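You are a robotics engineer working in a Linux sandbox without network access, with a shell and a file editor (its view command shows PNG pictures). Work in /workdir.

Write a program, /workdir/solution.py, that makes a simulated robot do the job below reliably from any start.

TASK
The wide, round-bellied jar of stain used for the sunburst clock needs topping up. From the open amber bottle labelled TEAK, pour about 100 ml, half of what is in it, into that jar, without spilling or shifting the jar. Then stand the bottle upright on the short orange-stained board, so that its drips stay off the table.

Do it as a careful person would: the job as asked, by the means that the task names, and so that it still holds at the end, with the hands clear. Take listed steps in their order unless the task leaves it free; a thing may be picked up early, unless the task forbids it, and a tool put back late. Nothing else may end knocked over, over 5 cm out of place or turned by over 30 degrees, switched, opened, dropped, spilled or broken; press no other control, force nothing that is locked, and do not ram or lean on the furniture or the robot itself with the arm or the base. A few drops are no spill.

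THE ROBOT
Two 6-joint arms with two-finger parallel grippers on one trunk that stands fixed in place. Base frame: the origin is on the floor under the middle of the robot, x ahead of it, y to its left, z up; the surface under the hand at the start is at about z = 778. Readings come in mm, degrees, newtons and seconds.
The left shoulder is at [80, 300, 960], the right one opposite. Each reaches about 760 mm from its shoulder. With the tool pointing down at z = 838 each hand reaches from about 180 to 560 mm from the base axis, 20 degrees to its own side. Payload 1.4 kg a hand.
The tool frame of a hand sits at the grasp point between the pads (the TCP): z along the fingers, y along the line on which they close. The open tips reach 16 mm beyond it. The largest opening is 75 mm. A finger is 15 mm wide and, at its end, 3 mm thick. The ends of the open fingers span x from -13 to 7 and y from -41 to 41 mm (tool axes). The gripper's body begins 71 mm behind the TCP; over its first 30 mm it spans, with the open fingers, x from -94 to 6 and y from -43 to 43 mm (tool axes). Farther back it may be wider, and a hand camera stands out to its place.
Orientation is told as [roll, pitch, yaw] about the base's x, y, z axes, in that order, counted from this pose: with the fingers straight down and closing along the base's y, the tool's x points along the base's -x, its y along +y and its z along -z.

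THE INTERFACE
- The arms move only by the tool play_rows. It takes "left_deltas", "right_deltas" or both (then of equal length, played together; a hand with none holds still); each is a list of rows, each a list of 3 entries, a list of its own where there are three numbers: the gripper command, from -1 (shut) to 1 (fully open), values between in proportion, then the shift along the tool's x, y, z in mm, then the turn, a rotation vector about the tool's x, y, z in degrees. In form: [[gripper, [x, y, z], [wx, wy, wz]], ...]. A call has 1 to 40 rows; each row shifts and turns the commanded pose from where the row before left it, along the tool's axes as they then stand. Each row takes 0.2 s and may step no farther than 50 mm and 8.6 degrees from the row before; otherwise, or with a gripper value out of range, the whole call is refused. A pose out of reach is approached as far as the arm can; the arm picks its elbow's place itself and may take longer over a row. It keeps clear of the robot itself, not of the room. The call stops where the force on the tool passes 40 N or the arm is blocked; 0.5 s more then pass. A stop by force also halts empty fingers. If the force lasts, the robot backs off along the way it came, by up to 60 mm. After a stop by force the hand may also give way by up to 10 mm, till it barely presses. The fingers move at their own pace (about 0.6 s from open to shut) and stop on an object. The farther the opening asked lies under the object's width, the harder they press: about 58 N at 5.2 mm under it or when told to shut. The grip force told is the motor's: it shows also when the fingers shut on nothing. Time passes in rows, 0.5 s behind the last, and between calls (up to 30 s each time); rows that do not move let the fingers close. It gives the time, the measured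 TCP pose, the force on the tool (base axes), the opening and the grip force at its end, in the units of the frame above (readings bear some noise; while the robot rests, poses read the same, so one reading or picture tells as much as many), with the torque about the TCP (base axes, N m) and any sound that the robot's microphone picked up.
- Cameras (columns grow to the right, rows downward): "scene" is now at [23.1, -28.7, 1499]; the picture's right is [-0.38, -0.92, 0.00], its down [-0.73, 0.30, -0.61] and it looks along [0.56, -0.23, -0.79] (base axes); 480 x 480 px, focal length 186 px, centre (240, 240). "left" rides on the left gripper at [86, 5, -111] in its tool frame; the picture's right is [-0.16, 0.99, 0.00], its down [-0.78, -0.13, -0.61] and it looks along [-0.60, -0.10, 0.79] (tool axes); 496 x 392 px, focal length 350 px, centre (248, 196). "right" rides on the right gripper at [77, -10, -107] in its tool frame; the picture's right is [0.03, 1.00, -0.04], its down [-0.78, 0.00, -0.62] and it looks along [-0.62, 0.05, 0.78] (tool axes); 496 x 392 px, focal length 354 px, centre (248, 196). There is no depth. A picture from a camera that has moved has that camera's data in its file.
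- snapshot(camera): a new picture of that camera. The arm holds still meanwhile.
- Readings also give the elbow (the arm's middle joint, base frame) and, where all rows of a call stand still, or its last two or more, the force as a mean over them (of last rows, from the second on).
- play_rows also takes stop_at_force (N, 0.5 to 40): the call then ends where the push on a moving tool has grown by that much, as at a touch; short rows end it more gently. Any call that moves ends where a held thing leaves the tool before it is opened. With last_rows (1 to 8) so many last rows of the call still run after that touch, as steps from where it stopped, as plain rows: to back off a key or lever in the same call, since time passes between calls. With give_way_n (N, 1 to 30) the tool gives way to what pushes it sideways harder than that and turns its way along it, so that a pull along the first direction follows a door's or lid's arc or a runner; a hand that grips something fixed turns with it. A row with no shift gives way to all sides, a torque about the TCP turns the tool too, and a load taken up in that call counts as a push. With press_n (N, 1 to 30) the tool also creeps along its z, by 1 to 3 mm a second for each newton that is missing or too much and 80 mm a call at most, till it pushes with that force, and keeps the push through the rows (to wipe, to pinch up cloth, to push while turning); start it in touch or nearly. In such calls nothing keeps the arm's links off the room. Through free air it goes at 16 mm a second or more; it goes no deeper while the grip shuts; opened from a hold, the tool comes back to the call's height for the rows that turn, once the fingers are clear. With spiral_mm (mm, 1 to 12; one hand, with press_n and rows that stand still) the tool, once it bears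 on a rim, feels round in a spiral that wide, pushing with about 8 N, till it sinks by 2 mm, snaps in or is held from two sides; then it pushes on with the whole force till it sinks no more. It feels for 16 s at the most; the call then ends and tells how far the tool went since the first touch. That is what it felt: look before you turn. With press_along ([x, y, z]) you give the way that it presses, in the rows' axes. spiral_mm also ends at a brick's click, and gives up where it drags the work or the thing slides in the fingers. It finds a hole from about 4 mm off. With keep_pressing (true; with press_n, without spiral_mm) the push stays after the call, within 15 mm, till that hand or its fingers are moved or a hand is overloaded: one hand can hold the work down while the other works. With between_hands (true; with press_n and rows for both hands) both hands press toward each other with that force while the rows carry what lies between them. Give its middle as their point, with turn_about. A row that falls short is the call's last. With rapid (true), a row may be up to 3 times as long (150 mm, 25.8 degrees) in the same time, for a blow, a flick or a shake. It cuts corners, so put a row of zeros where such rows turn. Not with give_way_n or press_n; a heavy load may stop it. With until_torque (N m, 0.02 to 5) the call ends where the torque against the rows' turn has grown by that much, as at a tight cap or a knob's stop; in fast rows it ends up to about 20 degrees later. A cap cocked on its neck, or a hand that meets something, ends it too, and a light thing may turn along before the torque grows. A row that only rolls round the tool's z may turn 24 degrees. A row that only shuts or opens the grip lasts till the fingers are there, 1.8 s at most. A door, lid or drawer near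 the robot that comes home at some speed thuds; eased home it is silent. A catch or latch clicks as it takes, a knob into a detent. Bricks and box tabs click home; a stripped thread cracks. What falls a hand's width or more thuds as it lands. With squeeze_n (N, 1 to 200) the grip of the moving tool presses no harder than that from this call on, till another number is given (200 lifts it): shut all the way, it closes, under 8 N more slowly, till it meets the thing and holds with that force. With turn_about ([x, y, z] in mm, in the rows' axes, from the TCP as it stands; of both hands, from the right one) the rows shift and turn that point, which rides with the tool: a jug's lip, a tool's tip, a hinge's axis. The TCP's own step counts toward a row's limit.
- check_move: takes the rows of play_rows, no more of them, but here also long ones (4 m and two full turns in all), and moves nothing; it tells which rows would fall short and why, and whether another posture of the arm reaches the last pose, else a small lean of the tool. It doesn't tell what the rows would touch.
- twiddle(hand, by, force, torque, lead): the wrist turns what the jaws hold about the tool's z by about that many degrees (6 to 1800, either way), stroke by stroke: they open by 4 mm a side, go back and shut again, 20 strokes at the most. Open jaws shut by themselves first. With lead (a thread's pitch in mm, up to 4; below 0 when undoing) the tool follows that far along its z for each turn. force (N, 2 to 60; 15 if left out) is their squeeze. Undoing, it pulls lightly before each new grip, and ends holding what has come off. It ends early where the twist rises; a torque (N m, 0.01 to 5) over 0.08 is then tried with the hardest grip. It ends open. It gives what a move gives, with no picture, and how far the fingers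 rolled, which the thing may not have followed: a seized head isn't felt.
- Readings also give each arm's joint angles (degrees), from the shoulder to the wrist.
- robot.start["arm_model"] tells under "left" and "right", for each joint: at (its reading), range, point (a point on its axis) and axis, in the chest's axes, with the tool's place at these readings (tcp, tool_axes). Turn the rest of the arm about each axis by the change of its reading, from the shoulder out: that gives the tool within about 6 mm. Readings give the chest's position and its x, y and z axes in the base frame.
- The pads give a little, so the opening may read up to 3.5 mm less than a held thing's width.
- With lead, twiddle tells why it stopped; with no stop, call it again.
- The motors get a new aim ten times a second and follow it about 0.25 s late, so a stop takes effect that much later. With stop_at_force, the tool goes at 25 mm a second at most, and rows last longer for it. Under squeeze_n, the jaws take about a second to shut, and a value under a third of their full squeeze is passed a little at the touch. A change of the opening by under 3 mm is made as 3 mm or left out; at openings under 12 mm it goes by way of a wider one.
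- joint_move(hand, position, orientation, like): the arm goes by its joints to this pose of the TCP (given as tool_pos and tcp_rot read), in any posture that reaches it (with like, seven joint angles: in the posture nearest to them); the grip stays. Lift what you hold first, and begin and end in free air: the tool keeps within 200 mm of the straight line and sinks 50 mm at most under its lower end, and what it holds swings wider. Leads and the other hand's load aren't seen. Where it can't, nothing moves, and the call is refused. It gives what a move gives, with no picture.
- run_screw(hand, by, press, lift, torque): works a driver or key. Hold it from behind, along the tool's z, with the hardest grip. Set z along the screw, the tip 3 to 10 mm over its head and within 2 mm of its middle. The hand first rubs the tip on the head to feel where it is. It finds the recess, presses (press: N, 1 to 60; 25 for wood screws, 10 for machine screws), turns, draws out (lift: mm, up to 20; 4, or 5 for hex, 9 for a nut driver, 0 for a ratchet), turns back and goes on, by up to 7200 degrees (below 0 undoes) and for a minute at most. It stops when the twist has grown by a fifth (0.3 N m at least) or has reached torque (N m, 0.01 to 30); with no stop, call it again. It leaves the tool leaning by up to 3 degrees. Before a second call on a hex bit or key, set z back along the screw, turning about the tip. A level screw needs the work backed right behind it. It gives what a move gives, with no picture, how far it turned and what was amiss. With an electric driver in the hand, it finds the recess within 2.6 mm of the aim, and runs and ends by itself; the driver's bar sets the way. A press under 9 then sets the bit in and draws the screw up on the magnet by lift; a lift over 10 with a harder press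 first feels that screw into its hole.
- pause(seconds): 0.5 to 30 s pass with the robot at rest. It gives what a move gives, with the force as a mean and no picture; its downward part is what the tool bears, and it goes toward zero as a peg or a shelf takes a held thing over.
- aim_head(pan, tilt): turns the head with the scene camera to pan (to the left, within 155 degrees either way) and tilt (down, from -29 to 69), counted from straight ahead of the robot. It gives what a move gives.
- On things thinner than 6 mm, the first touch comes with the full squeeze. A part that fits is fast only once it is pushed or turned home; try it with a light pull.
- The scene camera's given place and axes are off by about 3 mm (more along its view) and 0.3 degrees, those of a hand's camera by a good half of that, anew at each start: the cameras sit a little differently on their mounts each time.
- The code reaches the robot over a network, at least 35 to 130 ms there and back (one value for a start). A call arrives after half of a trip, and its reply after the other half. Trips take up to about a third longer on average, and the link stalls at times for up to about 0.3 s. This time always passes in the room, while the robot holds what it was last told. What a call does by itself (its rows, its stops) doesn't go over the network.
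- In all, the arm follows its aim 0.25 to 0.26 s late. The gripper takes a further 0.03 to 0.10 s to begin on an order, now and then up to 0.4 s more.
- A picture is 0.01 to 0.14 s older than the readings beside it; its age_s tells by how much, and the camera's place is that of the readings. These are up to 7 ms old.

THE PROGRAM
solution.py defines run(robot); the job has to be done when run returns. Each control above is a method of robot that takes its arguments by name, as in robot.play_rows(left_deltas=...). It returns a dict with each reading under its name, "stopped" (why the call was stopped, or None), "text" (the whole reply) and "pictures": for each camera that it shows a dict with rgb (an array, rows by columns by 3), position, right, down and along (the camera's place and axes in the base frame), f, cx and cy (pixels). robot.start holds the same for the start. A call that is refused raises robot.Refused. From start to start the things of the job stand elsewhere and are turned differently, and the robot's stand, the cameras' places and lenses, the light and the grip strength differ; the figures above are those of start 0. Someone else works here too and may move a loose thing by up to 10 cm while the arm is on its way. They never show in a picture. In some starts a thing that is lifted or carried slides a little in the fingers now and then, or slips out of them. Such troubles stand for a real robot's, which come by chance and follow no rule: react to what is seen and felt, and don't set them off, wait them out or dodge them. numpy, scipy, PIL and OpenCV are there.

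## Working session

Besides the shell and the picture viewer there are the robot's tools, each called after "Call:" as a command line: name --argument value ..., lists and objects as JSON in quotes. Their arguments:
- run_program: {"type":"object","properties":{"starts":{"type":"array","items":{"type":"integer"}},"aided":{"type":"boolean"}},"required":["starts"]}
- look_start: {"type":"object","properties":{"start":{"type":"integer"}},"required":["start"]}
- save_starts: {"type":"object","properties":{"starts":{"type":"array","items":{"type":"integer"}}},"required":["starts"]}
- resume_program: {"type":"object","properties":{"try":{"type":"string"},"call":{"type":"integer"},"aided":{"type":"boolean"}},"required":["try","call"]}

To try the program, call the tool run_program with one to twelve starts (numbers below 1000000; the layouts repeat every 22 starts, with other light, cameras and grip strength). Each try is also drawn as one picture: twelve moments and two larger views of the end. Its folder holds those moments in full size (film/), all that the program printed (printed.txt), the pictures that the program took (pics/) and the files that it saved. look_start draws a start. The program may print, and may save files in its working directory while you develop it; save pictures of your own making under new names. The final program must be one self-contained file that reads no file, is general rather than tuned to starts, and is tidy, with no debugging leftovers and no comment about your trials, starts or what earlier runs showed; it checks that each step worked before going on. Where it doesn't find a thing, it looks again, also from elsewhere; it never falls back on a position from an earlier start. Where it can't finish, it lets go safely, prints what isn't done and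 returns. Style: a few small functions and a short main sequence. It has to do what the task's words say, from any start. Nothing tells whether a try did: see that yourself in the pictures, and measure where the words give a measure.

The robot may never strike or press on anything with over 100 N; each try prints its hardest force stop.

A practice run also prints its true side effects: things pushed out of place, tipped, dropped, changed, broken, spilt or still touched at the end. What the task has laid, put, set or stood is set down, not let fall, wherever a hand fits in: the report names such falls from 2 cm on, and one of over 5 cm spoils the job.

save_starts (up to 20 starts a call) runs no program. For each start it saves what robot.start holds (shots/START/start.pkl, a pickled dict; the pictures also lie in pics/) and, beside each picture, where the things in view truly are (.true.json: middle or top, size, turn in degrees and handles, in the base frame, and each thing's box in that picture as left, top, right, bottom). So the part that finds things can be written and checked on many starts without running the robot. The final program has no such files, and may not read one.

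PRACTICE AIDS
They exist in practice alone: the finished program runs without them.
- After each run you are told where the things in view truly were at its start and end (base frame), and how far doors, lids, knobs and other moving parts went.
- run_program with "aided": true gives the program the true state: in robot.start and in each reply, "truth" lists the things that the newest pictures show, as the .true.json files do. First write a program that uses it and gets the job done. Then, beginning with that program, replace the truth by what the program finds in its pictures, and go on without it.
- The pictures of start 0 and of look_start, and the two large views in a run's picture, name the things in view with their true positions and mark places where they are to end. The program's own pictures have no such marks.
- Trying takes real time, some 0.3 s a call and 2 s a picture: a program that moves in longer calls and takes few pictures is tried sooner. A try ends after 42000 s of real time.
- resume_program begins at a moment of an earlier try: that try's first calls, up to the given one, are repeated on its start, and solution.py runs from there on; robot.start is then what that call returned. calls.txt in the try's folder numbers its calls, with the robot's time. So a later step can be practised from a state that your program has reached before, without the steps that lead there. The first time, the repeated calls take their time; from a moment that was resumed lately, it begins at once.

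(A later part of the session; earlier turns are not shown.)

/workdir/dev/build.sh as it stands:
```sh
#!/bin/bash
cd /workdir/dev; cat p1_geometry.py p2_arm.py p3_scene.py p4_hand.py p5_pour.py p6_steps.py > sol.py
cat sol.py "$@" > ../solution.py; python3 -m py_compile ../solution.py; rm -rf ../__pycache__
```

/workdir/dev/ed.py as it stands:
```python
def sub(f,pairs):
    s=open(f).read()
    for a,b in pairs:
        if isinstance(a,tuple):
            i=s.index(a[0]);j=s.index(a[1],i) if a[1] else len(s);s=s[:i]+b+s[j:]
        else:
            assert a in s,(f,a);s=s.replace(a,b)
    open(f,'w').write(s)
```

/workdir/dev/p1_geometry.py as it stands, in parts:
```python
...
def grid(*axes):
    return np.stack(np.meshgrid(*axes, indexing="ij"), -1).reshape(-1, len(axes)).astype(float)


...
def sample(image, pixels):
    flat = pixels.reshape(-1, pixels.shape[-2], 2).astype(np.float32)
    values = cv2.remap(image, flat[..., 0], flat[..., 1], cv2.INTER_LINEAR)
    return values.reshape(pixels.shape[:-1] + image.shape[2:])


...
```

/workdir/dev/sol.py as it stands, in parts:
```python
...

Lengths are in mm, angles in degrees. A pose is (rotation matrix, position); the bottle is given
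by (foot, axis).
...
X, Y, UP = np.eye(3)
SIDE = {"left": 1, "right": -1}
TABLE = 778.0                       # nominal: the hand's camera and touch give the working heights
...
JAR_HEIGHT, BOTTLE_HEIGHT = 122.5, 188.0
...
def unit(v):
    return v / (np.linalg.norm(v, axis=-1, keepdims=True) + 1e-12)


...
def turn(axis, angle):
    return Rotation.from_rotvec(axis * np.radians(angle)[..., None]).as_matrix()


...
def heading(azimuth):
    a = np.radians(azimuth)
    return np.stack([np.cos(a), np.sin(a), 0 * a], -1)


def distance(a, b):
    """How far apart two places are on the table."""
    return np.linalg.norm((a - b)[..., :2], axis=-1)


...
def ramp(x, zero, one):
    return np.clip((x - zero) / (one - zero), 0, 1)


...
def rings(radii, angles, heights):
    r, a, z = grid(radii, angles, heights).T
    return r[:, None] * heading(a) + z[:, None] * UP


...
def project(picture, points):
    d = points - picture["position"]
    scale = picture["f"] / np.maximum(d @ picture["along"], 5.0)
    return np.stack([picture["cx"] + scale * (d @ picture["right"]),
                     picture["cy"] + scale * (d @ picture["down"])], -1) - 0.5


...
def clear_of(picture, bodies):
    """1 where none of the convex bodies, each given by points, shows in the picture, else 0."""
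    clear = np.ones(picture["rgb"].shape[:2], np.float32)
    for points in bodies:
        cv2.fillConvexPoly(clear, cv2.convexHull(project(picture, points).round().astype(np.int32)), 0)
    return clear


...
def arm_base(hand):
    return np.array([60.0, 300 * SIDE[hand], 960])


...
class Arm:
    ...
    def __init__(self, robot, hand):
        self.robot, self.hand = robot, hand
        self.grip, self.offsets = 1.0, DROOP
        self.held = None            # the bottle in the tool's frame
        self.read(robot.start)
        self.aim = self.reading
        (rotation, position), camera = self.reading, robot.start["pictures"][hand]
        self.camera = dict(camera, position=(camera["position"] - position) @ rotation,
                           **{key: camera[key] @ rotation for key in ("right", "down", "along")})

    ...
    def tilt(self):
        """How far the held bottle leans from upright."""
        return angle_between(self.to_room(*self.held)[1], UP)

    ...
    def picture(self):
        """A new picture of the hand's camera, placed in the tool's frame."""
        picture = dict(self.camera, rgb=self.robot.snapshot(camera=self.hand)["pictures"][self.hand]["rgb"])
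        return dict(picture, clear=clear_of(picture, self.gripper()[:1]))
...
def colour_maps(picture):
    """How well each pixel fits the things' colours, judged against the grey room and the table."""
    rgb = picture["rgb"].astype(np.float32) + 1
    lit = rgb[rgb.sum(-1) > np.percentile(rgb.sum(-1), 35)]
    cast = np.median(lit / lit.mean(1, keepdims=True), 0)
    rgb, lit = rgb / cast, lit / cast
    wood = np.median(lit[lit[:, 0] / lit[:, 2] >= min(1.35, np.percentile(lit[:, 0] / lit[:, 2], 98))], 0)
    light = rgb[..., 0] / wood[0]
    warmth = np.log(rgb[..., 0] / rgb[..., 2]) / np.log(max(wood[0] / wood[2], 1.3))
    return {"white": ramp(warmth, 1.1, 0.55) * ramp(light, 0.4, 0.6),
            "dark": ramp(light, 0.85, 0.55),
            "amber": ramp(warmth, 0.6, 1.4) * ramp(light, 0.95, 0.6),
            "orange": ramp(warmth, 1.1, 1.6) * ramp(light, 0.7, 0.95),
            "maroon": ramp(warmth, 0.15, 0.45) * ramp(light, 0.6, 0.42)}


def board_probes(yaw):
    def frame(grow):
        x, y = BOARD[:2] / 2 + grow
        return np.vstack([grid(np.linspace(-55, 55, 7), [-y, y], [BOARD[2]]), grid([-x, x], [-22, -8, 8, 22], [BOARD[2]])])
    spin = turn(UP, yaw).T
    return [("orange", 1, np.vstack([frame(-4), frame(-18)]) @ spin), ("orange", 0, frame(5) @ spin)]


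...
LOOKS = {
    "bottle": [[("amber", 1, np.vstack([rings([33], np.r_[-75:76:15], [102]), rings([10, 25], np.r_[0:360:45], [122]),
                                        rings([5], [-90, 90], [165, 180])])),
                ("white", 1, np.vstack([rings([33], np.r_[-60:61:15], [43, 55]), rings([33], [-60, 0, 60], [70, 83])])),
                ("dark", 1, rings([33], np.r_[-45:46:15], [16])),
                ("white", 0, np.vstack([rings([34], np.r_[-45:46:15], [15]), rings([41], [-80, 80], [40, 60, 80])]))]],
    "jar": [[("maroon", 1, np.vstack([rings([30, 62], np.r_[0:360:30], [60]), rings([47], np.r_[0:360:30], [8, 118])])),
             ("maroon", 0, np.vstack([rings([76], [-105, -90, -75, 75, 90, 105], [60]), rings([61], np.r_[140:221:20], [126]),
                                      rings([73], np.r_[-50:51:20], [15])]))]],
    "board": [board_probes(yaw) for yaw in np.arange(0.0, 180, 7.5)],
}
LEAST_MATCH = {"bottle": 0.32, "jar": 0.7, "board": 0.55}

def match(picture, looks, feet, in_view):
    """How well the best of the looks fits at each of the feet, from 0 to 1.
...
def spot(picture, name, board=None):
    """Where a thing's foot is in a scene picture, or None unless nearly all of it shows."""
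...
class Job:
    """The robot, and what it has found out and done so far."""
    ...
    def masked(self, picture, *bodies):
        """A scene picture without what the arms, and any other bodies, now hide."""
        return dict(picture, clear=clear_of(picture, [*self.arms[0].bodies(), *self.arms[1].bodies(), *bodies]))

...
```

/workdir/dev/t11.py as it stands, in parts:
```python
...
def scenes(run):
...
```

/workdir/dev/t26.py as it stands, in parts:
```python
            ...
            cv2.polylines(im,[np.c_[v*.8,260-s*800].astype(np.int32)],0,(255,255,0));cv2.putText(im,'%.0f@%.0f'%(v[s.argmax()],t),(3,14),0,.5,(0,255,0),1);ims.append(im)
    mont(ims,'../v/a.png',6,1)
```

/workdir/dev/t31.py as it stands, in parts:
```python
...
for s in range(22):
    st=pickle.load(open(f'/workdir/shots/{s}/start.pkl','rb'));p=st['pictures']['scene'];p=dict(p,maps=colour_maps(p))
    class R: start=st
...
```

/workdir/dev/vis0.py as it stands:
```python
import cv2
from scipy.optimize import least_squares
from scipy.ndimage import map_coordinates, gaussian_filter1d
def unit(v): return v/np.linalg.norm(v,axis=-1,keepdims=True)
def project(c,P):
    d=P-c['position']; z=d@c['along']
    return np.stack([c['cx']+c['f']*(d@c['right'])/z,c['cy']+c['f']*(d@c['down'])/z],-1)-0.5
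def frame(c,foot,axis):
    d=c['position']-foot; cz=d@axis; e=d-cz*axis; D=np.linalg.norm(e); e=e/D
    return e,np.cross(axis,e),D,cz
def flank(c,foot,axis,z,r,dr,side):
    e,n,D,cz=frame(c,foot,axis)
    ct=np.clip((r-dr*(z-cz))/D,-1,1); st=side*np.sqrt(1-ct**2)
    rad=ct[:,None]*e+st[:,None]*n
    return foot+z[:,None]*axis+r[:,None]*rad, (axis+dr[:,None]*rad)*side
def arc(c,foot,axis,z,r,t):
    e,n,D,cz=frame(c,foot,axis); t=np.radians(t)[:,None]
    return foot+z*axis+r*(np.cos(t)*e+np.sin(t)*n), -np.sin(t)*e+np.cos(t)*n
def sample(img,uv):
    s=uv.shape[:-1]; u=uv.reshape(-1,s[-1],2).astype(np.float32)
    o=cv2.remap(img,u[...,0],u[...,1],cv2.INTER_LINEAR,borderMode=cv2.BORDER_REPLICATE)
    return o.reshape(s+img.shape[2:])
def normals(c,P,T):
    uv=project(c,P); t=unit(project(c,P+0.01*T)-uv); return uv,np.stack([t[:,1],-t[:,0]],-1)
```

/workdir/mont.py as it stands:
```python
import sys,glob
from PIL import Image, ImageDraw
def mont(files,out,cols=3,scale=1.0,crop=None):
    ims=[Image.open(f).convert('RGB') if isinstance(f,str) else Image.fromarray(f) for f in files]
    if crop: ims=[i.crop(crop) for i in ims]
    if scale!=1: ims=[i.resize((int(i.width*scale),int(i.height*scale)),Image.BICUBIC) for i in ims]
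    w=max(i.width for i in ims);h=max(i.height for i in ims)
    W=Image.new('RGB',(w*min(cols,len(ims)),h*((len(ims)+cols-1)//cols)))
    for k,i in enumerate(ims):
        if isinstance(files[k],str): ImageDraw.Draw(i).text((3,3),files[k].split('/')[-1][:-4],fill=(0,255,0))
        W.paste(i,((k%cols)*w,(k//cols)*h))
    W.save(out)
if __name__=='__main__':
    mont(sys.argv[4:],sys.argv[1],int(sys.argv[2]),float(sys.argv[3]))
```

```bash
cd /workdir/dev; cat > t32.py <<'E'
import pickle,glob,sys,json;sys.path.insert(0,'..')
from sol import *
from mont import mont
np.set_printoptions(precision=2,suppress=True,linewidth=220)
def load(s):
    st=pickle.load(open(f'/workdir/shots/{s}/start.pkl','rb'));p=st['pictures']['scene'];p=dict(p,maps=colour_maps(p))
    class R: start=st
    return Job(R).masked(p)
if __name__=='__main__':
  o=[]
  for s in sorted(int(d.split('/')[-1]) for d in glob.glob('/workdir/shots/*')):
    p=load(s);f=spot(p,'jar')
    if f is None: print(s,None);continue
    b=match(p,LOOKS['jar'],f[None],.4)[0]
    d=min((b-match(p,LOOKS['jar'],f+r*heading(np.r_[0:360:10.]),.4)).min() for r in (25,30,35,40));o.append((d,s,b,f,p))
  o.sort(key=lambda x:x[0]);print([(s,round(float(d),2)) for d,s,*_ in o[:24]])
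  ims=[]
  for d,s,b,f,p in o[:7]+o[-1:]:
    u,v=project(p,f+50*UP).astype(int);sl=np.s_[v-35:v+35,u-35:u+35]
    for im in ((255*(p['rgb'][sl]/255)**.7).astype('uint8'),np.dstack([(255*p['maps']['maroon'][sl]).astype('uint8')]*3)):
        im=cv2.resize(im,None,fx=5,fy=5,interpolation=0)
        if len(ims)%2:
          t=unit((p['position']-f)*[1,1,0]);A=np.array([t,np.cross(UP,t),UP])
          for c,w,pts in LOOKS['jar'][0]:
            for x,y in project(p,f+pts@A): cv2.circle(im,(int((x-u+35.5)*5),int((y-v+35.5)*5)),2,(0,200,0) if w else (255,0,0),-1)
        cv2.putText(im,'%d %.2f %.2f'%(s,b,d),(3,14),0,.5,(0,255,0),1);ims.append(im)
  mont(ims,'../v/a.png',4,1)
E
python3 t32.py
```

```text
[(10, 0.01), (29, 0.07), (24, 0.09), (0, 0.09), (8, 0.11), (4, 0.12), (44, 0.12), (62, 0.13), (72, 0.15), (55, 0.15), (46, 0.15), (11, 0.15), (60, 0.16), (32, 0.16), (40, 0.17), (26, 0.17), (31, 0.18), (22, 0.18), (30, 0.18), (61, 0.18), (35, 0.18), (39, 0.18), (41, 0.18), (33, 0.19)]
```

View /workdir/v/a.png

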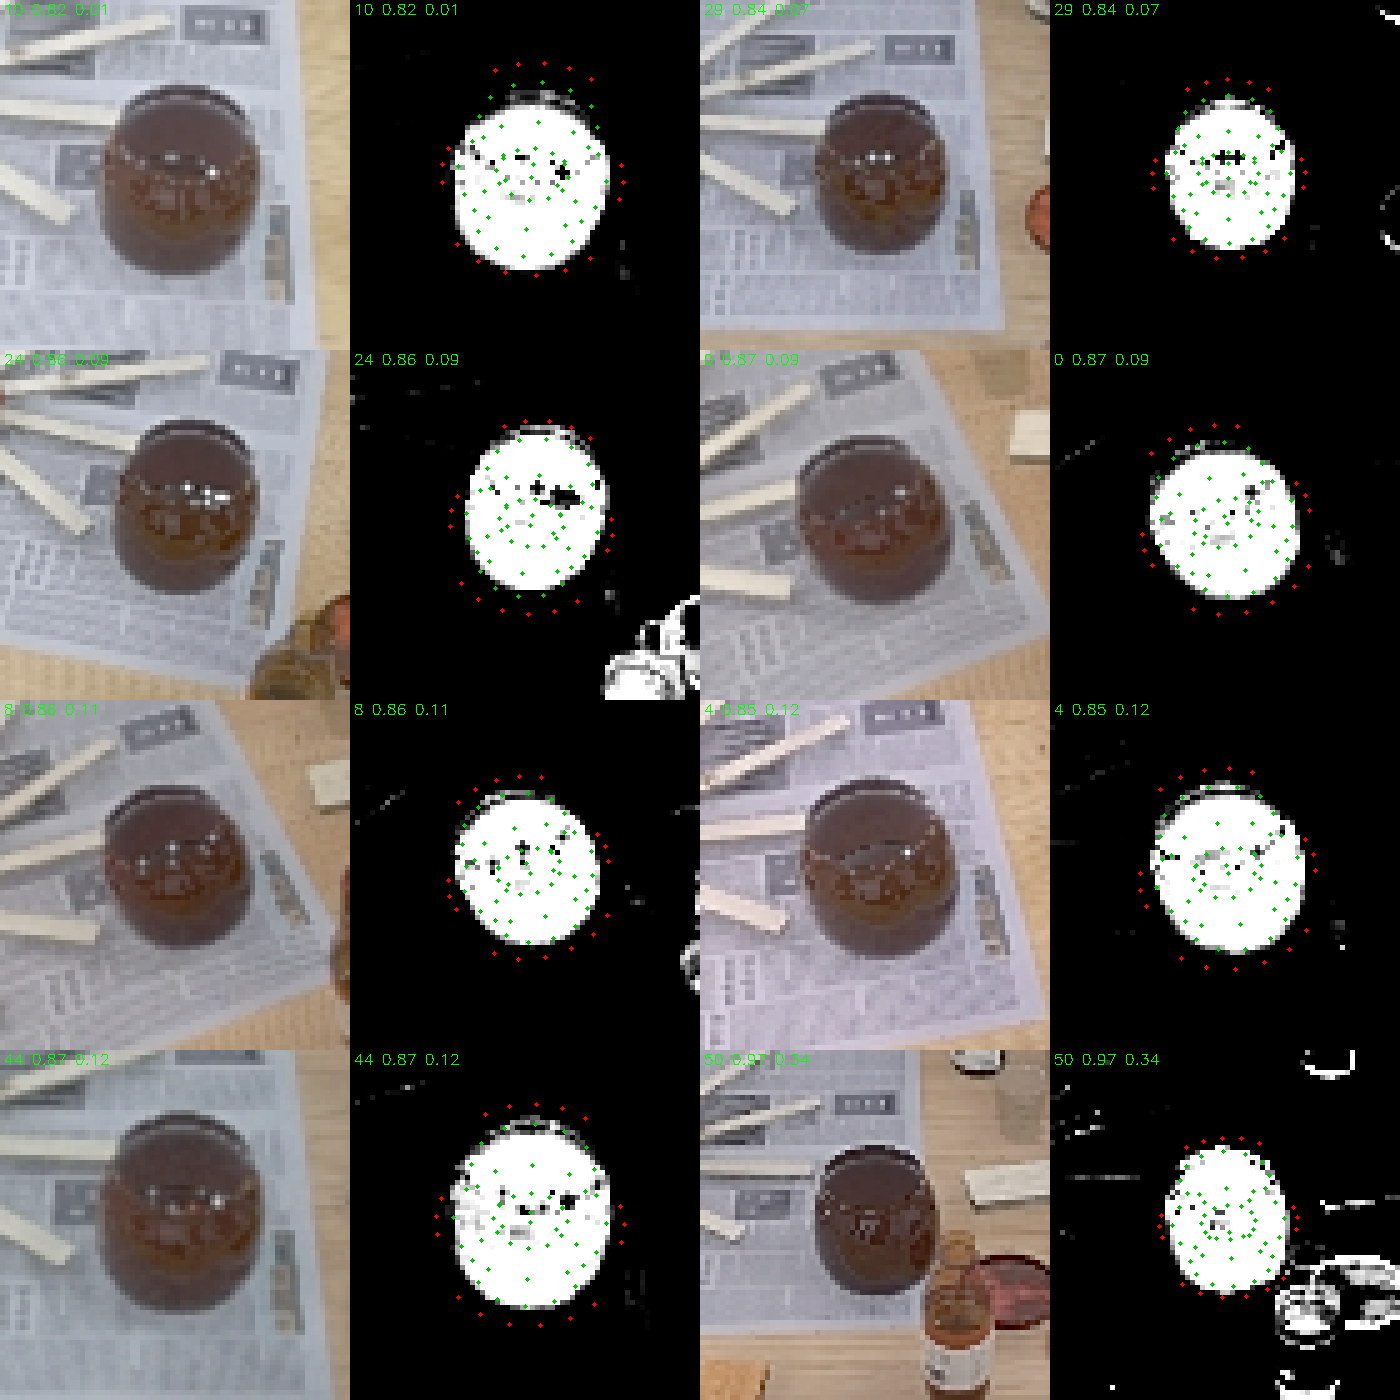

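```bash
cd /workdir/dev; grep -n -i "jar.*=.*\[" old14/*.py jar.py | head; cat > t33.py <<'E'
from t32 import *
def truth(s):
    T=json.load(open(glob.glob(f'/workdir/shots/{s}/pics/*scene*.true.json')[0]));T={x['name']:x for x in (T['things'] if isinstance(T,dict) else T)}
    g=lambda n,h:np.array(T[n].get('centre',T[n].get('middle')),float)-h*UP if n in T else None
    return dict(jar=g('round stain jar',61.2),bottle=g('teak stain bottle',94),board=g('stained sample board',8))
S=sorted(int(d.split('/')[-1]) for d in glob.glob('/workdir/shots/*'))
if __name__=='__main__':
  acc=[]
  for s in S:
    if s%22 in (3,5,6): continue
    p=load(s);f=truth(s)['jar'];c=f+61*UP;v=unit(p['position']-c);y=unit(np.cross(UP,v));u=np.cross(v,y)
    g=grid(np.r_[100:-100.1:-.5],np.r_[-100:100.1:.5]);im=sample(p['rgb'].astype('f4'),project(p,c+g@[u,y]).reshape(401,401,2));acc.append(im/np.median(im[:,:40]))
  print('elev',np.degrees(np.arcsin(v[2])))
  m=np.median(acc,0)
  for it in range(2):
    sh=[np.array(cv2.minMaxLoc(cv2.matchTemplate(a,m[30:-30,30:-30],cv2.TM_CCOEFF_NORMED))[3])-30 for a in acc];sh=np.array(sh)-np.mean(sh,0)
    m=np.median([cv2.warpAffine(a,np.c_[np.eye(2),-d],(401,401),borderMode=1) for a,d in zip(acc,sh)],0)
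  print('shift sd mm',sh.std(0)/2)
  for phi in range(-90,91,15):
    o=[]
    for sg in (1,-1):
      r=np.r_[55:98:.25];a=np.radians(phi);l=sample(m[...,0],np.c_[200+2*sg*r*np.cos(a),200-2*r*np.sin(a)][None])[0];o.append(r[gaussian_filter1d(l,4,order=1).argmax()])
    print(phi,o)
  cv2.imwrite('../v/a.png',cv2.resize(np.clip(m*170,0,255).astype('uint8')[...,::-1],None,fx=2,fy=2))
E
python3 t33.py
```

```text
old14/p1_geometry.py:22:JAR = {"name": "jar", "z": [0, 5, 15, 30, 45, 60, 75, 90, 100, 107, 112, 122.5],
old14/p6_steps.py:33:            room += [np.linalg.norm((point - jar)[..., :2], axis=-1) - 150 for point in (camera, joints[..., 3, :])]
old14/p6_steps.py:161:    jar = foot + JAR["z"][-1] * (axis - UP)
old14/sol.py:22:JAR = {"name": "jar", "z": [0, 5, 15, 30, 45, 60, 75, 90, 100, 107, 112, 122.5],
old14/sol.py:515:            room += [np.linalg.norm((point - jar)[..., :2], axis=-1) - 150 for point in (camera, joints[..., 3, :])]
old14/sol.py:643:    jar = foot + JAR["z"][-1] * (axis - UP)
elev 42.78751680306636
shift sd mm [3.88 3.  ]
-90 [np.float64(79.75), np.float64(79.75)]
-75 [np.float64(79.75), np.float64(78.75)]
-60 [np.float64(78.75), np.float64(78.25)]
-45 [np.float64(76.0), np.float64(75.5)]
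-30 [np.float64(73.25), np.float64(73.0)]
-15 [np.float64(70.0), np.float64(90.75)]
0 [np.float64(67.5), np.float64(63.0)]
15 [np.float64(68.5), np.float64(67.0)]
30 [np.float64(70.75), np.float64(87.5)]
45 [np.float64(76.25), np.float64(75.0)]
60 [np.float64(80.0), np.float64(79.25)]
75 [np.float64(80.75), np.float64(79.5)]
90 [np.float64(80.75), np.float64(80.75)]
```

View /workdir/v/a.png

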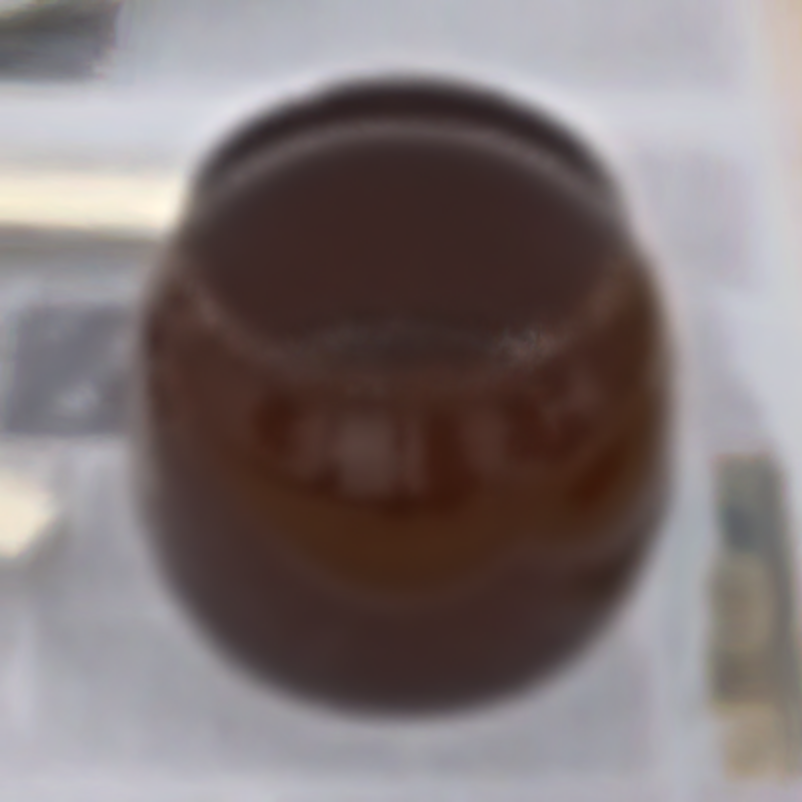

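```bash
cd /workdir/dev; cat > t34.py <<'E'
from t33 import *
import sol
def light_of(picture):
    rgb = picture["rgb"].astype(np.float32) + 1
    lit = rgb[rgb.sum(-1) > np.percentile(rgb.sum(-1), 35)]
    cast = np.median(lit / lit.mean(1, keepdims=True), 0)
    rgb, lit = rgb / cast, lit / cast
    wood = np.median(lit[lit[:, 0] / lit[:, 2] >= min(1.35, np.percentile(lit[:, 0] / lit[:, 2], 98))], 0)
    return rgb[..., 0] / wood[0]
def oval(*grows): return np.vstack([heading(np.r_[0:360:12])*(np.array([81,68.5,0])+g) for g in grows])@turn(Y,46.).T+61.2*UP
P={s:load(s) for s in S};T={s:truth(s) for s in S};L={s:light_of(P[s]) for s in S}
B={s:spot(P[s],'board') for s in S}
old=LOOKS['jar'];LEAST_MATCH['jar']=.3
for name,(a,b),d in [('old',(1,0),0),('n',(.6,.42),5),('n',(.7,.45),5),('n',(.7,.4),4),('n',(.85,.55),5),('n',(.75,.35),5),('n',(.7,.45),7)]:
    LOOKS['jar']=old if name=='old' else [[('maroon',1,oval(-18,-42)),('inky',1,oval(-d)),('inky',0,oval(d))]]
    E=[];M=[];R=[]
    for s in S:
        p=P[s];p['maps']['inky']=ramp(L[s],a,b);f=spot(p,'jar')
        if f is None: print(s,None);continue
        m=match(p,LOOKS['jar'],f[None],.4)[0];o=unit((f-p['position'])*[1,1,0]);A=np.array([o,np.cross(UP,o)])
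        def err(f,t,h):
            c=f+h*UP;ray=c-p['position'];return A@(c+ray*(t[2]+h-c[2])/ray[2]-t)
        E.append(err(f,T[s]['jar'],61));M.append([m]+[(m-match(p,LOOKS['jar'],f+r*heading(np.r_[0:360:10.]),.4)).min() for r in (15,20,30,40)])
        if B[s] is not None and T[s]['board'] is not None: R.append(E[-1]-err(B[s],T[s]['board'],16))
    print(name,a,b,d,'mean',np.mean(E,0),'sd',np.std(E,0),'max',np.abs(E).max(0),'rel sd',np.std(R,0),'min score, margins',np.min(M,0),'med',np.median(M,0))
E
python3 t34.py
```

```text
old 1 0 0 mean [-0.48 -0.27] sd [5.3  4.33] max [13.48  9.62] rel sd [3.66 2.18] min score, margins [0.82 0.01 0.03 0.01 0.1 ] med [0.92 0.08 0.16 0.24 0.32]
n 0.6 0.42 5 mean [ 0.11 -0.25] sd [4.6  3.98] max [11.51  9.81] rel sd [2.33 1.58] min score, margins [0.74 0.25 0.31 0.42 0.48] med [0.82 0.4  0.45 0.52 0.57]
n 0.7 0.45 5 mean [-0.57 -0.23] sd [4.53 3.86] max [11.51  9.09] rel sd [2.05 1.5 ] min score, margins [0.74 0.21 0.27 0.39 0.45] med [0.85 0.42 0.48 0.56 0.6 ]
n 0.7 0.4 4 mean [-0.32 -0.22] sd [4.49 3.96] max [11.55  9.68] rel sd [2.02 1.43] min score, margins [0.65 0.18 0.23 0.31 0.38] med [0.76 0.39 0.43 0.48 0.52]
n 0.85 0.55 5 mean [-0.62 -0.18] sd [4.37 3.92] max [9.72 9.09] rel sd [1.95 1.45] min score, margins [0.48 0.1  0.12 0.2  0.23] med [0.79 0.36 0.41 0.5  0.54]
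n 0.75 0.35 5 mean [-0.12 -0.2 ] sd [4.45 3.92] max [9.72 9.58] rel sd [2.12 1.48] min score, margins [0.72 0.22 0.27 0.37 0.43] med [0.79 0.38 0.43 0.49 0.55]
n 0.7 0.45 7 mean [-0.64 -0.25] sd [4.62 4.15] max [9.34 9.93] rel sd [2.4  1.87] min score, margins [0.83 0.22 0.33 0.44 0.54] med [0.9  0.34 0.47 0.56 0.63]
```

```bash
cd /workdir/dev; python3 - <<'E'
from ed import sub
sub('p3_scene.py',[("""            "amber": ramp""","""            "inky": ramp(light, 0.66, 0.42),
            "amber": ramp"""),
(('''    "jar": [[("maroon"''','''    "board": [board'''),'''    "jar": [[("maroon", 1, jar_outline(-18, -42)), ("inky", 1, jar_outline(-6)), ("inky", 0, jar_outline(6))]],
'''),
("def board_probes",'''def jar_outline(*margins):
    """Points on the oval as which the jar shows from above at a slant, grown by each of the margins."""
    ovals = [heading(np.r_[0:360:12]) * [81 + margin, 68.5 + margin, 0] for margin in margins]
    return np.vstack(ovals) @ turn(Y, 46.0).T + JAR_HEIGHT / 2 * UP


def board_probes'''),('"jar": 0.7','"jar": 0.62')])
sub('t11.py',[('tilt(a)','a.tilt')])
E
./build.sh wrap.py; cat > t35.py <<'E'
from t11 import *
from t33 import S,load
from multiprocessing import Pool
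import sol
def rival(p,f):
    q=dict(p,clear=p['clear']*clear_of(p,[f+rings([75],np.r_[0:360:30],[0,125])]))
    feet=grid(np.r_[-400:900:8],np.r_[-1150:1150:8],[TABLE]);feet=feet[np.min([distance(feet,arm_base(h)) for h in SIDE],0)<880]
    return match(q,LOOKS['jar'],feet,1).max()
def one(d):
    run=d.split('/')[-1];Sx=scenes(run);f=next(j for j in (spot(p,'jar') for p in Sx) if j is not None);p0=next(p for p in Sx if spot(p,'jar') is not None)
    o=[(match(dict(p0,clear=p['clear']),LOOKS['jar'],f[None],.4)[0],match(p,LOOKS['jar'],f[None],.4)[0]) for p in Sx]
    k=[i for i,p in enumerate(Sx) if p['tilt']>50]
    return run,'rival %.2f'%rival(p0,f),'first %.2f'%match(p0,LOOKS['jar'],f[None],1)[0],*['%.2f/%.2f'%o[j] for i in k for j in (i-1,i)],'maxdrop %.2f'%max(a-b for a,b in o)
with Pool(4) as P:
    for r in P.map(one,sorted(glob.glob('/workdir/runs/01[5-7]*'))): print(*r)
print(max(rival(p,spot(p,'jar')) for p in map(load,S[:44])))
E
python3 t35.py
```

```text
multiprocessing.pool.RemoteTraceback: 
"""
Traceback (most recent call last):
  File "/workdir/dev/t35.py", line 13, in one
    return run,'rival %.2f'%rival(p0,f),'first %.2f'%match(p0,LOOKS['jar'],f[None],1)[0],*['%.2f/%.2f'%o[j] for i in k for j in (i-1,i)],'maxdrop %.2f'%max(a-b for a,b in o)
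                            ~~~~~^^^^^^
  File "/workdir/dev/t35.py", line 8, in rival
    return match(q,LOOKS['jar'],feet,1).max()
           ~~~~~^^^^^^^^^^^^^^^^^^^^^^^
  File "/workdir/dev/sol.py", line 349, in match
    return np.max([np.prod([agreement(*part) for part in look], 0) for look in looks], 0)
                            ~~~~~~~~~^^^^^^^
  File "/workdir/dev/sol.py", line 345, in agreement
    seen = sample(picture["clear"], pixels)
  File "/workdir/dev/sol.py", line 113, in sample
    values = cv2.remap(image, flat[..., 0], flat[..., 1], cv2.INTER_LINEAR)
cv2.error: OpenCV(4.12.0) /io/opencv/modules/imgproc/src/imgwarp.cpp:1713: error: (-215:Assertion failed) dst.cols < SHRT_MAX && dst.rows < SHRT_MAX && src.cols < SHRT_MAX && src.rows < SHRT_MAX in function 'remap'

"""

The above exception was the direct cause of the following exception:

Traceback (most recent call last):
  File "/workdir/dev/t35.py", line 15, in <module>
    for r in P.map(one,sorted(glob.glob('/workdir/runs/01[5-7]*'))): print(*r)
             ~~~~~^^^^^^^^^^^^^^^^^^^^^^^^^^^^^^^^^^^^^^^^^^^^^^^^^
cv2.error: OpenCV(4.12.0) /io/opencv/modules/imgproc/src/imgwarp.cpp:1713: error: (-215:Assertion failed) dst.cols < SHRT_MAX && dst.rows < SHRT_MAX && src.cols < SHRT_MAX && src.rows < SHRT_MAX in function 'remap'
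```

```bash
cd /workdir/dev; sed -i 's/900:8\]/900:10]/; s/1150:8\]/1150:10]/' t35.py; python3 t35.py
```

```text
015_start10 rival 0.11 first 0.84 0.84/0.83 0.86/0.86 maxdrop 0.01
015_start11 rival 0.09 first 0.87 0.87/0.87 0.89/0.89 maxdrop 0.34
015_start13 rival 0.10 first 0.90 0.90/0.91 0.91/0.87 maxdrop 0.20
015_start15 rival 0.14 first 0.91 0.91/0.92 0.92/0.92 maxdrop 0.18
015_start21 rival 0.14 first 0.88 0.88/0.89 0.95/0.95 maxdrop 0.01
015_start4 rival 0.08 first 0.89 0.89/0.88 0.91/0.85 maxdrop 0.29
015_start6 rival 0.19 first 0.91 0.91/0.79 0.89/0.84 maxdrop 0.12
015_start9 rival 0.11 first 0.87 0.87/0.87 0.85/0.83 maxdrop 0.03
016_start0 rival 0.05 first 0.86 0.86/0.86 0.86/0.85 maxdrop 0.06
016_start13 rival 0.10 first 0.90 0.89/0.80 0.16/0.08 maxdrop 0.20
016_start2 rival 0.09 first 0.83 0.83/0.83 0.86/0.84 maxdrop 0.09
016_start3 rival 0.10 first 0.87 0.87/0.88 0.82/0.80 maxdrop 0.07
016_start4 rival 0.08 first 0.89 0.89/0.88 0.92/0.84 maxdrop 0.28
016_start5 rival 0.22 first 0.82 0.82/0.82 0.89/0.88 maxdrop 0.11
016_start6 rival 0.19 first 0.91 0.91/0.91 0.92/0.89 maxdrop 0.03
017_start100 rival 0.10 first 0.94 0.94/0.94 0.95/0.95 maxdrop 0.01
017_start102 rival 0.07 first 0.88 0.88/0.88 0.91/0.90 maxdrop 0.02
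017_start104 rival 0.14 first 0.89 0.89/0.89 0.96/0.95 maxdrop 0.01
017_start105 rival 0.14 first 0.86 0.86/0.86 0.85/0.85 maxdrop 0.33
017_start106 rival 0.05 first 0.85 0.85/0.86 0.85/0.86 maxdrop 0.03
017_start107 rival 0.08 first 0.87 0.87/0.87 0.93/0.93 maxdrop 0.12
017_start108 rival 0.08 first 0.82 0.82/0.81 0.88/0.86 maxdrop 0.02
017_start111 rival 0.07 first 0.87 0.87/0.85 0.88/0.88 maxdrop 0.24
017_start117 rival 0.13 first 0.90 0.90/0.90 0.95/0.94 maxdrop 0.01
017_start118 rival 0.10 first 0.92 0.92/0.91 0.95/0.93 maxdrop 0.07
017_start135 rival 0.09 first 0.86 0.86/0.85 0.86/0.85 maxdrop 0.23
017_start137 rival 0.19 first 0.88 0.88/0.87 0.93/0.92 maxdrop 0.08
0.21938348
```

```bash
cd /workdir/dev; sed -i 's/"jar": 0.62/"jar": 0.45/' p3_scene.py; ./build.sh wrap.py
```

```text
(no output)
```

Call:
run_program --starts '[220,222,223,224,225,226,229,230,231,233,235,241]'

```text
start 220: the program ran to its end; ended at 131 s after 110 calls; force stops 0; side effects: none; picture: runs/018_start220/film.png
truly, at the start (base frame, mm): teak stain bottle middle [289.0, -99.0, 872.0], turned 15.0 degrees; round stain jar middle [645.0, 4.0, 840.0], turned -89.0 degrees; stained sample board middle [368.0, 43.0, 786.0], turned 44.0 degrees; lid middle [335.0, -222.0, 786.0], turned -132.0 degrees; pencilled offcut middle [560.0, -351.0, 787.0], turned -8.0 degrees; red jar lid middle [583.0, -208.0, 785.0], turned -43.0 degrees; wide wax brush middle [592.0, -447.0, 783.0], turned -5.0 degrees; blue stain brush middle [607.0, -520.0, 783.0], turned 3.0 degrees; red stain brush middle [701.0, 244.0, 806.0], turned 0.0 degrees; pine trial board middle [727.0, -215.0, 786.0], turned -116.0 degrees; stirring stick middle [633.0, -572.0, 780.0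], turned 1.0 degrees; sanding block middle [751.0, -436.0, 793.0], turned -106.0 degrees; stained batten middle [776.0, 370.0, 783.0], turned -89.0 degrees; sunburst wall clock middle [810.0, 408.0, 795.0], turned -89.0 degrees
truly, at the end (base frame, mm): teak stain bottle middle [372.0, 42.0, 888.0], turned 19.0 degrees; round stain jar middle [645.0, 4.0, 839.0], turned -89.0 degrees; stained sample board middle [368.0, 43.0, 786.0], turned 44.0 degrees
Poured about 98 ml; the bottle stands on the board.

start 222: the program ran to its end; ended at 134 s after 107 calls; force stops 0; side effects: none; picture: runs/018_start222/film.png
truly, at the start (base frame, mm): teak stain bottle middle [435.0, -110.0, 873.0], turned 85.0 degrees; round stain jar middle [653.0, -11.0, 841.0], turned -97.0 degrees; stained sample board middle [398.0, 2.0, 787.0], turned 6.0 degrees; lid middle [340.0, -229.0, 787.0], turned -61.0 degrees; pencilled offcut middle [541.0, -356.0, 788.0], turned -8.0 degrees; red jar lid middle [568.0, -202.0, 786.0], turned -137.0 degrees; wide wax brush middle [530.0, -447.0, 784.0], turned 0.0 degrees; blue stain brush middle [548.0, -526.0, 784.0], turned -5.0 degrees; pine trial board middle [708.0, -257.0, 787.0], turned -92.0 degrees; stirring stick middle [567.0, -581.0, 781.0], turned -7.0 degrees; red stain brush middle [739.0, 219.0, 807.0], turned -7.0 degrees; sanding block middle [733.0, -442.0, 794.0], turned -95.0 degrees; mixing cup middle [813.0, -287.0, 815.0], turned -152.0 degrees; stained batten middle [829.0, 335.0, 784.0], turned -97.0 degrees
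truly, at the end (base frame, mm): teak stain bottle middle [399.0, 4.0, 889.0], turned 73.0 degrees; round stain jar middle [653.0, -11.0, 841.0], turned -97.0 degrees; stained sample board middle [398.0, 2.0, 787.0], turned 6.0 degrees
Poured about 99 ml; the bottle stands on the board.

start 223: the program ran to its end; ended at 124 s after 109 calls; force stops 0; side effects: none; picture: runs/018_start223/film.png
truly, at the start (base frame, mm): teak stain bottle middle [239.0, 627.0, 881.0], turned 177.0 degrees; round stain jar middle [95.0, 910.0, 848.0], turned -3.0 degrees; stained sample board middle [-8.0, 599.0, 795.0], turned -82.0 degrees; lid middle [356.0, 657.0, 795.0], turned -9.0 degrees
truly, at the end (base frame, mm): teak stain bottle middle [-6.0, 590.0, 897.0], turned -132.0 degrees; round stain jar middle [95.0, 910.0, 848.0], turned -3.0 degrees; stained sample board middle [-8.0, 599.0, 795.0], turned -82.0 degrees
Poured about 100 ml; the bottle stands on the board.

start 224: the program ran to its end; ended at 138 s after 113 calls; force stops 0; side effects: none; picture: runs/018_start224/film.png
truly, at the start (base frame, mm): teak stain bottle middle [254.0, -116.0, 870.0], turned -119.0 degrees; round stain jar middle [655.0, 24.0, 837.0], turned -92.0 degrees; stained sample board middle [379.0, -1.0, 784.0], turned -79.0 degrees; lid middle [347.0, -304.0, 784.0], turned -69.0 degrees; pencilled offcut middle [561.0, -338.0, 785.0], turned 4.0 degrees; red jar lid middle [584.0, -204.0, 783.0], turned -143.0 degrees; wide wax brush middle [592.0, -437.0, 781.0], turned -4.0 degrees; blue stain brush middle [560.0, -501.0, 781.0], turned -2.0 degrees; red stain brush middle [724.0, 260.0, 803.0], turned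 -3.0 degrees; stirring stick middle [612.0, -551.0, 778.0], turned -2.0 degrees; pine trial board middle [721.0, -216.0, 784.0], turned -80.0 degrees; sanding block middle [756.0, -391.0, 791.0], turned -88.0 degrees; stained batten middle [806.0, 382.0, 781.0], turned -92.0 degrees; sunburst wall clock middle [842.0, 418.0, 793.0], turned -92.0 degrees
truly, at the end (base frame, mm): teak stain bottle middle [381.0, -2.0, 886.0], turned -107.0 degrees; round stain jar middle [655.0, 24.0, 837.0], turned -92.0 degrees; stained sample board middle [379.0, -1.0, 784.0], turned -79.0 degrees
Poured about 96 ml; the bottle stands on the board.

start 225: the program ran to its end; ended at 140 s after 113 calls; force stops 0; side effects: none; picture: runs/018_start225/film.png
truly, at the start (base frame, mm): teak stain bottle middle [500.0, 513.0, 880.0], turned -129.0 degrees; round stain jar middle [498.0, 761.0, 847.0], turned -41.0 degrees; stained sample board middle [220.0, 649.0, 794.0], turned 90.0 degrees; lid middle [543.0, 392.0, 794.0], turned -22.0 degrees
truly, at the end (base frame, mm): teak stain bottle middle [215.0, 651.0, 896.0], turned -124.0 degrees; round stain jar middle [498.0, 761.0, 847.0], turned -41.0 degrees; stained sample board middle [220.0, 649.0, 794.0], turned 90.0 degrees
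Poured about 100 ml; the bottle stands on the board.

start 226: the program ran to its end; ended at 195 s after 146 calls; force stops 0; side effects: none; picture: runs/018_start226/film.png
truly, at the start (base frame, mm): teak stain bottle middle [32.0, -716.0, 879.0], turned 16.0 degrees; round stain jar middle [139.0, -892.0, 846.0], turned -78.0 degrees; stained sample board middle [256.0, -649.0, 793.0], turned 92.0 degrees
truly, at the end (base frame, mm): teak stain bottle middle [258.0, -654.0, 895.0], turned 44.0 degrees; round stain jar middle [139.0, -892.0, 846.0], turned -78.0 degrees; stained sample board middle [256.0, -649.0, 793.0], turned 92.0 degrees
Trying again: the cameras disagree about where the bottle stands.
Poured about 103 ml; the bottle stands on the board.

start 229: the program ran to its end; ended at 144 s after 125 calls; force stops 0; side effects: none; picture: runs/018_start229/film.png
truly, at the start (base frame, mm): teak stain bottle middle [480.0, -217.0, 882.0], turned 107.0 degrees; round stain jar middle [673.0, 56.0, 850.0], turned -87.0 degrees; stained sample board middle [337.0, 64.0, 796.0], turned -108.0 degrees; lid middle [361.0, -218.0, 796.0], turned -77.0 degrees; red stain brush middle [721.0, 297.0, 816.0], turned 2.0 degrees; pencilled offcut middle [630.0, -310.0, 797.0], turned -1.0 degrees; red jar lid middle [612.0, -182.0, 795.0], turned -52.0 degrees; wide wax brush middle [651.0, -394.0, 793.0], turned -6.0 degrees; stained batten middle [791.0, 426.0, 793.0], turned -87.0 degrees; sunburst wall clock middle [825.0, 464.0, 805.0], turned -87.0 degrees
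truly, at the end (base frame, mm): teak stain bottle middle [335.0, 57.0, 898.0], turned 139.0 degrees; round stain jar middle [673.0, 56.0, 849.0], turned -87.0 degrees; stained sample board middle [337.0, 64.0, 796.0], turned -108.0 degrees
truly, parts that move: red setting wheel turns from 0 (shut) to 360 (open) degrees: -0 at the start, -0 to -0 on the way, -0 at the end
Trying again: the bottle seems to have been moved.
Poured about 103 ml; the bottle stands on the board.

start 230: the program ran to its end; ended at 136 s after 106 calls; force stops 0; side effects: none; picture: runs/018_start230/film.png
truly, at the start (base frame, mm): teak stain bottle middle [371.0, -21.0, 869.0], turned -18.0 degrees; round stain jar middle [667.0, 76.0, 836.0], turned -84.0 degrees; stained sample board middle [321.0, 135.0, 783.0], turned 119.0 degrees; lid middle [449.0, -290.0, 783.0], turned -74.0 degrees; pencilled offcut middle [640.0, -307.0, 784.0], turned 10.0 degrees; red jar lid middle [603.0, -168.0, 782.0], turned -64.0 degrees; wide wax brush middle [672.0, -389.0, 780.0], turned 4.0 degrees; red stain brush middle [700.0, 320.0, 802.0], turned 5.0 degrees; pine trial board middle [722.0, -162.0, 783.0], turned -83.0 degrees; stirring stick middle [709.0, -499.0, 777.0], turned 6.0 degrees; stained batten middle [763.0, 452.0, 779.0], turned -84.0 degrees; sunburst wall clock middle [794.0, 493.0, 791.0], turned -84.0 degrees; upper newspaper sheet middle [826.0, 258.0, 775.0], its own corners [[456.0, 479.0, 775.0], [539.0, -65.0, 775.0], [1197.0, 36.0, 775.0], [1113.0, 580.0, 776.0]], 100% lying open; sanding block middle [835.0, -324.0, 790.0], turned -90.0 degrees
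truly, at the end (base frame, mm): teak stain bottle middle [324.0, 134.0, 885.0], turned -27.0 degrees; round stain jar middle [667.0, 76.0, 836.0], turned -84.0 degrees; stained sample board middle [321.0, 135.0, 783.0], turned 119.0 degrees
Poured about 100 ml; the bottle stands on the board.

start 231: the program ran to its end; ended at 127 s after 109 calls; force stops 0; side effects: none; picture: runs/018_start231/film.png
truly, at the start (base frame, mm): teak stain bottle middle [339.0, -126.0, 882.0], turned 130.0 degrees; round stain jar middle [701.0, -31.0, 849.0], turned -95.0 degrees; stained sample board middle [417.0, 3.0, 796.0], turned 164.0 degrees; lid middle [374.0, -255.0, 796.0], turned -142.0 degrees; pencilled offcut middle [572.0, -382.0, 797.0], turned 27.0 degrees; red jar lid middle [630.0, -230.0, 795.0], turned -111.0 degrees; wide wax brush middle [615.0, -488.0, 793.0], turned -7.0 degrees; blue stain brush middle [610.0, -548.0, 793.0], turned -3.0 degrees; stirring stick middle [589.0, -601.0, 790.0], turned -3.0 degrees; pine trial board middle [772.0, -272.0, 796.0], turned -84.0 degrees; red stain brush middle [781.0, 202.0, 816.0], turned -6.0 degrees; sanding block middle [812.0, -419.0, 803.0], turned -80.0 degrees
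truly, at the end (base frame, mm): teak stain bottle middle [419.0, 3.0, 898.0], turned 154.0 degrees; round stain jar middle [701.0, -31.0, 849.0], turned -95.0 degrees; stained sample board middle [417.0, 3.0, 796.0], turned 164.0 degrees
Poured about 106 ml; the bottle stands on the board.

start 233: the program ran to its end; ended at 133 s after 113 calls; force stops 0; side effects: none; picture: runs/018_start233/film.png
truly, at the start (base frame, mm): teak stain bottle middle [522.0, -182.0, 865.0], turned 71.0 degrees; round stain jar middle [712.0, 42.0, 832.0], turned -92.0 degrees; stained sample board middle [355.0, 90.0, 779.0], turned -139.0 degrees; lid middle [397.0, -199.0, 779.0], turned -102.0 degrees; pencilled offcut middle [596.0, -305.0, 780.0], turned 6.0 degrees; wide wax brush middle [631.0, -407.0, 776.0], turned 19.0 degrees; red jar lid middle [635.0, -155.0, 778.0], turned -118.0 degrees; stirring stick middle [669.0, -533.0, 773.0], turned -2.0 degrees; red stain brush middle [780.0, 279.0, 799.0], turned -3.0 degrees; sanding block middle [796.0, -365.0, 786.0], turned -84.0 degrees; pine trial board middle [799.0, -167.0, 779.0], turned -85.0 degrees
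truly, at the end (base frame, mm): teak stain bottle middle [355.0, 89.0, 881.0], turned 99.0 degrees; round stain jar middle [712.0, 42.0, 832.0], turned -92.0 degrees; stained sample board middle [355.0, 90.0, 779.0], turned -139.0 degrees
truly, parts that move: red setting wheel turns from 0 (shut) to 360 (open) degrees: -0 at the start, -0 to -0 on the way, -0 at the end
Poured about 105 ml; the bottle stands on the board.

start 235: the program ran to its end; ended at 136 s after 108 calls; force stops 0; side effects: none; picture: runs/018_start235/film.png
truly, at the start (base frame, mm): teak stain bottle middle [385.0, -61.0, 872.0], turned -107.0 degrees; round stain jar middle [723.0, -57.0, 840.0], turned -7.0 degrees; stained sample board middle [382.0, 72.0, 786.0], turned -9.0 degrees; lid middle [416.0, -206.0, 786.0], turned -65.0 degrees; pencilled offcut middle [625.0, -361.0, 787.0], turned -1.0 degrees; red jar lid middle [674.0, -221.0, 785.0], turned -102.0 degrees; blue stain brush middle [654.0, -512.0, 783.0], turned -5.0 degrees; stirring stick middle [672.0, -567.0, 780.0], turned -7.0 degrees; pine trial board middle [805.0, -219.0, 786.0], turned -113.0 degrees; sanding block middle [817.0, -416.0, 793.0], turned -92.0 degrees
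truly, at the end (base frame, mm): teak stain bottle middle [377.0, 74.0, 888.0], turned -118.0 degrees; round stain jar middle [723.0, -57.0, 840.0], turned -7.0 degrees; stained sample board middle [382.0, 72.0, 786.0], turned -9.0 degrees
Poured about 96 ml; the bottle stands on the board.

start 241: the program ran to its end; ended at 128 s after 111 calls; force stops 0; side effects: none; picture: runs/018_start241/film.png
truly, at the start (base frame, mm): teak stain bottle middle [462.0, -163.0, 868.0], turned -157.0 degrees; round stain jar middle [729.0, 9.0, 835.0], turned -89.0 degrees; stained sample board middle [408.0, 39.0, 782.0], turned 49.0 degrees; lid middle [431.0, -348.0, 782.0], turned -48.0 degrees; red jar lid middle [646.0, -214.0, 781.0], turned -108.0 degrees; pencilled offcut middle [694.0, -355.0, 783.0], turned 11.0 degrees; wide wax brush middle [666.0, -441.0, 779.0], turned 8.0 degrees; blue stain brush middle [694.0, -515.0, 779.0], turned 3.0 degrees; red stain brush middle [783.0, 249.0, 801.0], turned 0.0 degrees; stirring stick middle [700.0, -568.0, 776.0], turned 1.0 degrees
truly, at the end (base frame, mm): teak stain bottle middle [405.0, 41.0, 884.0], turned -173.0 degrees; round stain jar middle [729.0, 9.0, 835.0], turned -89.0 degrees; stained sample board middle [408.0, 39.0, 782.0], turned 49.0 degrees
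Poured about 107 ml; the bottle stands on the board.
```

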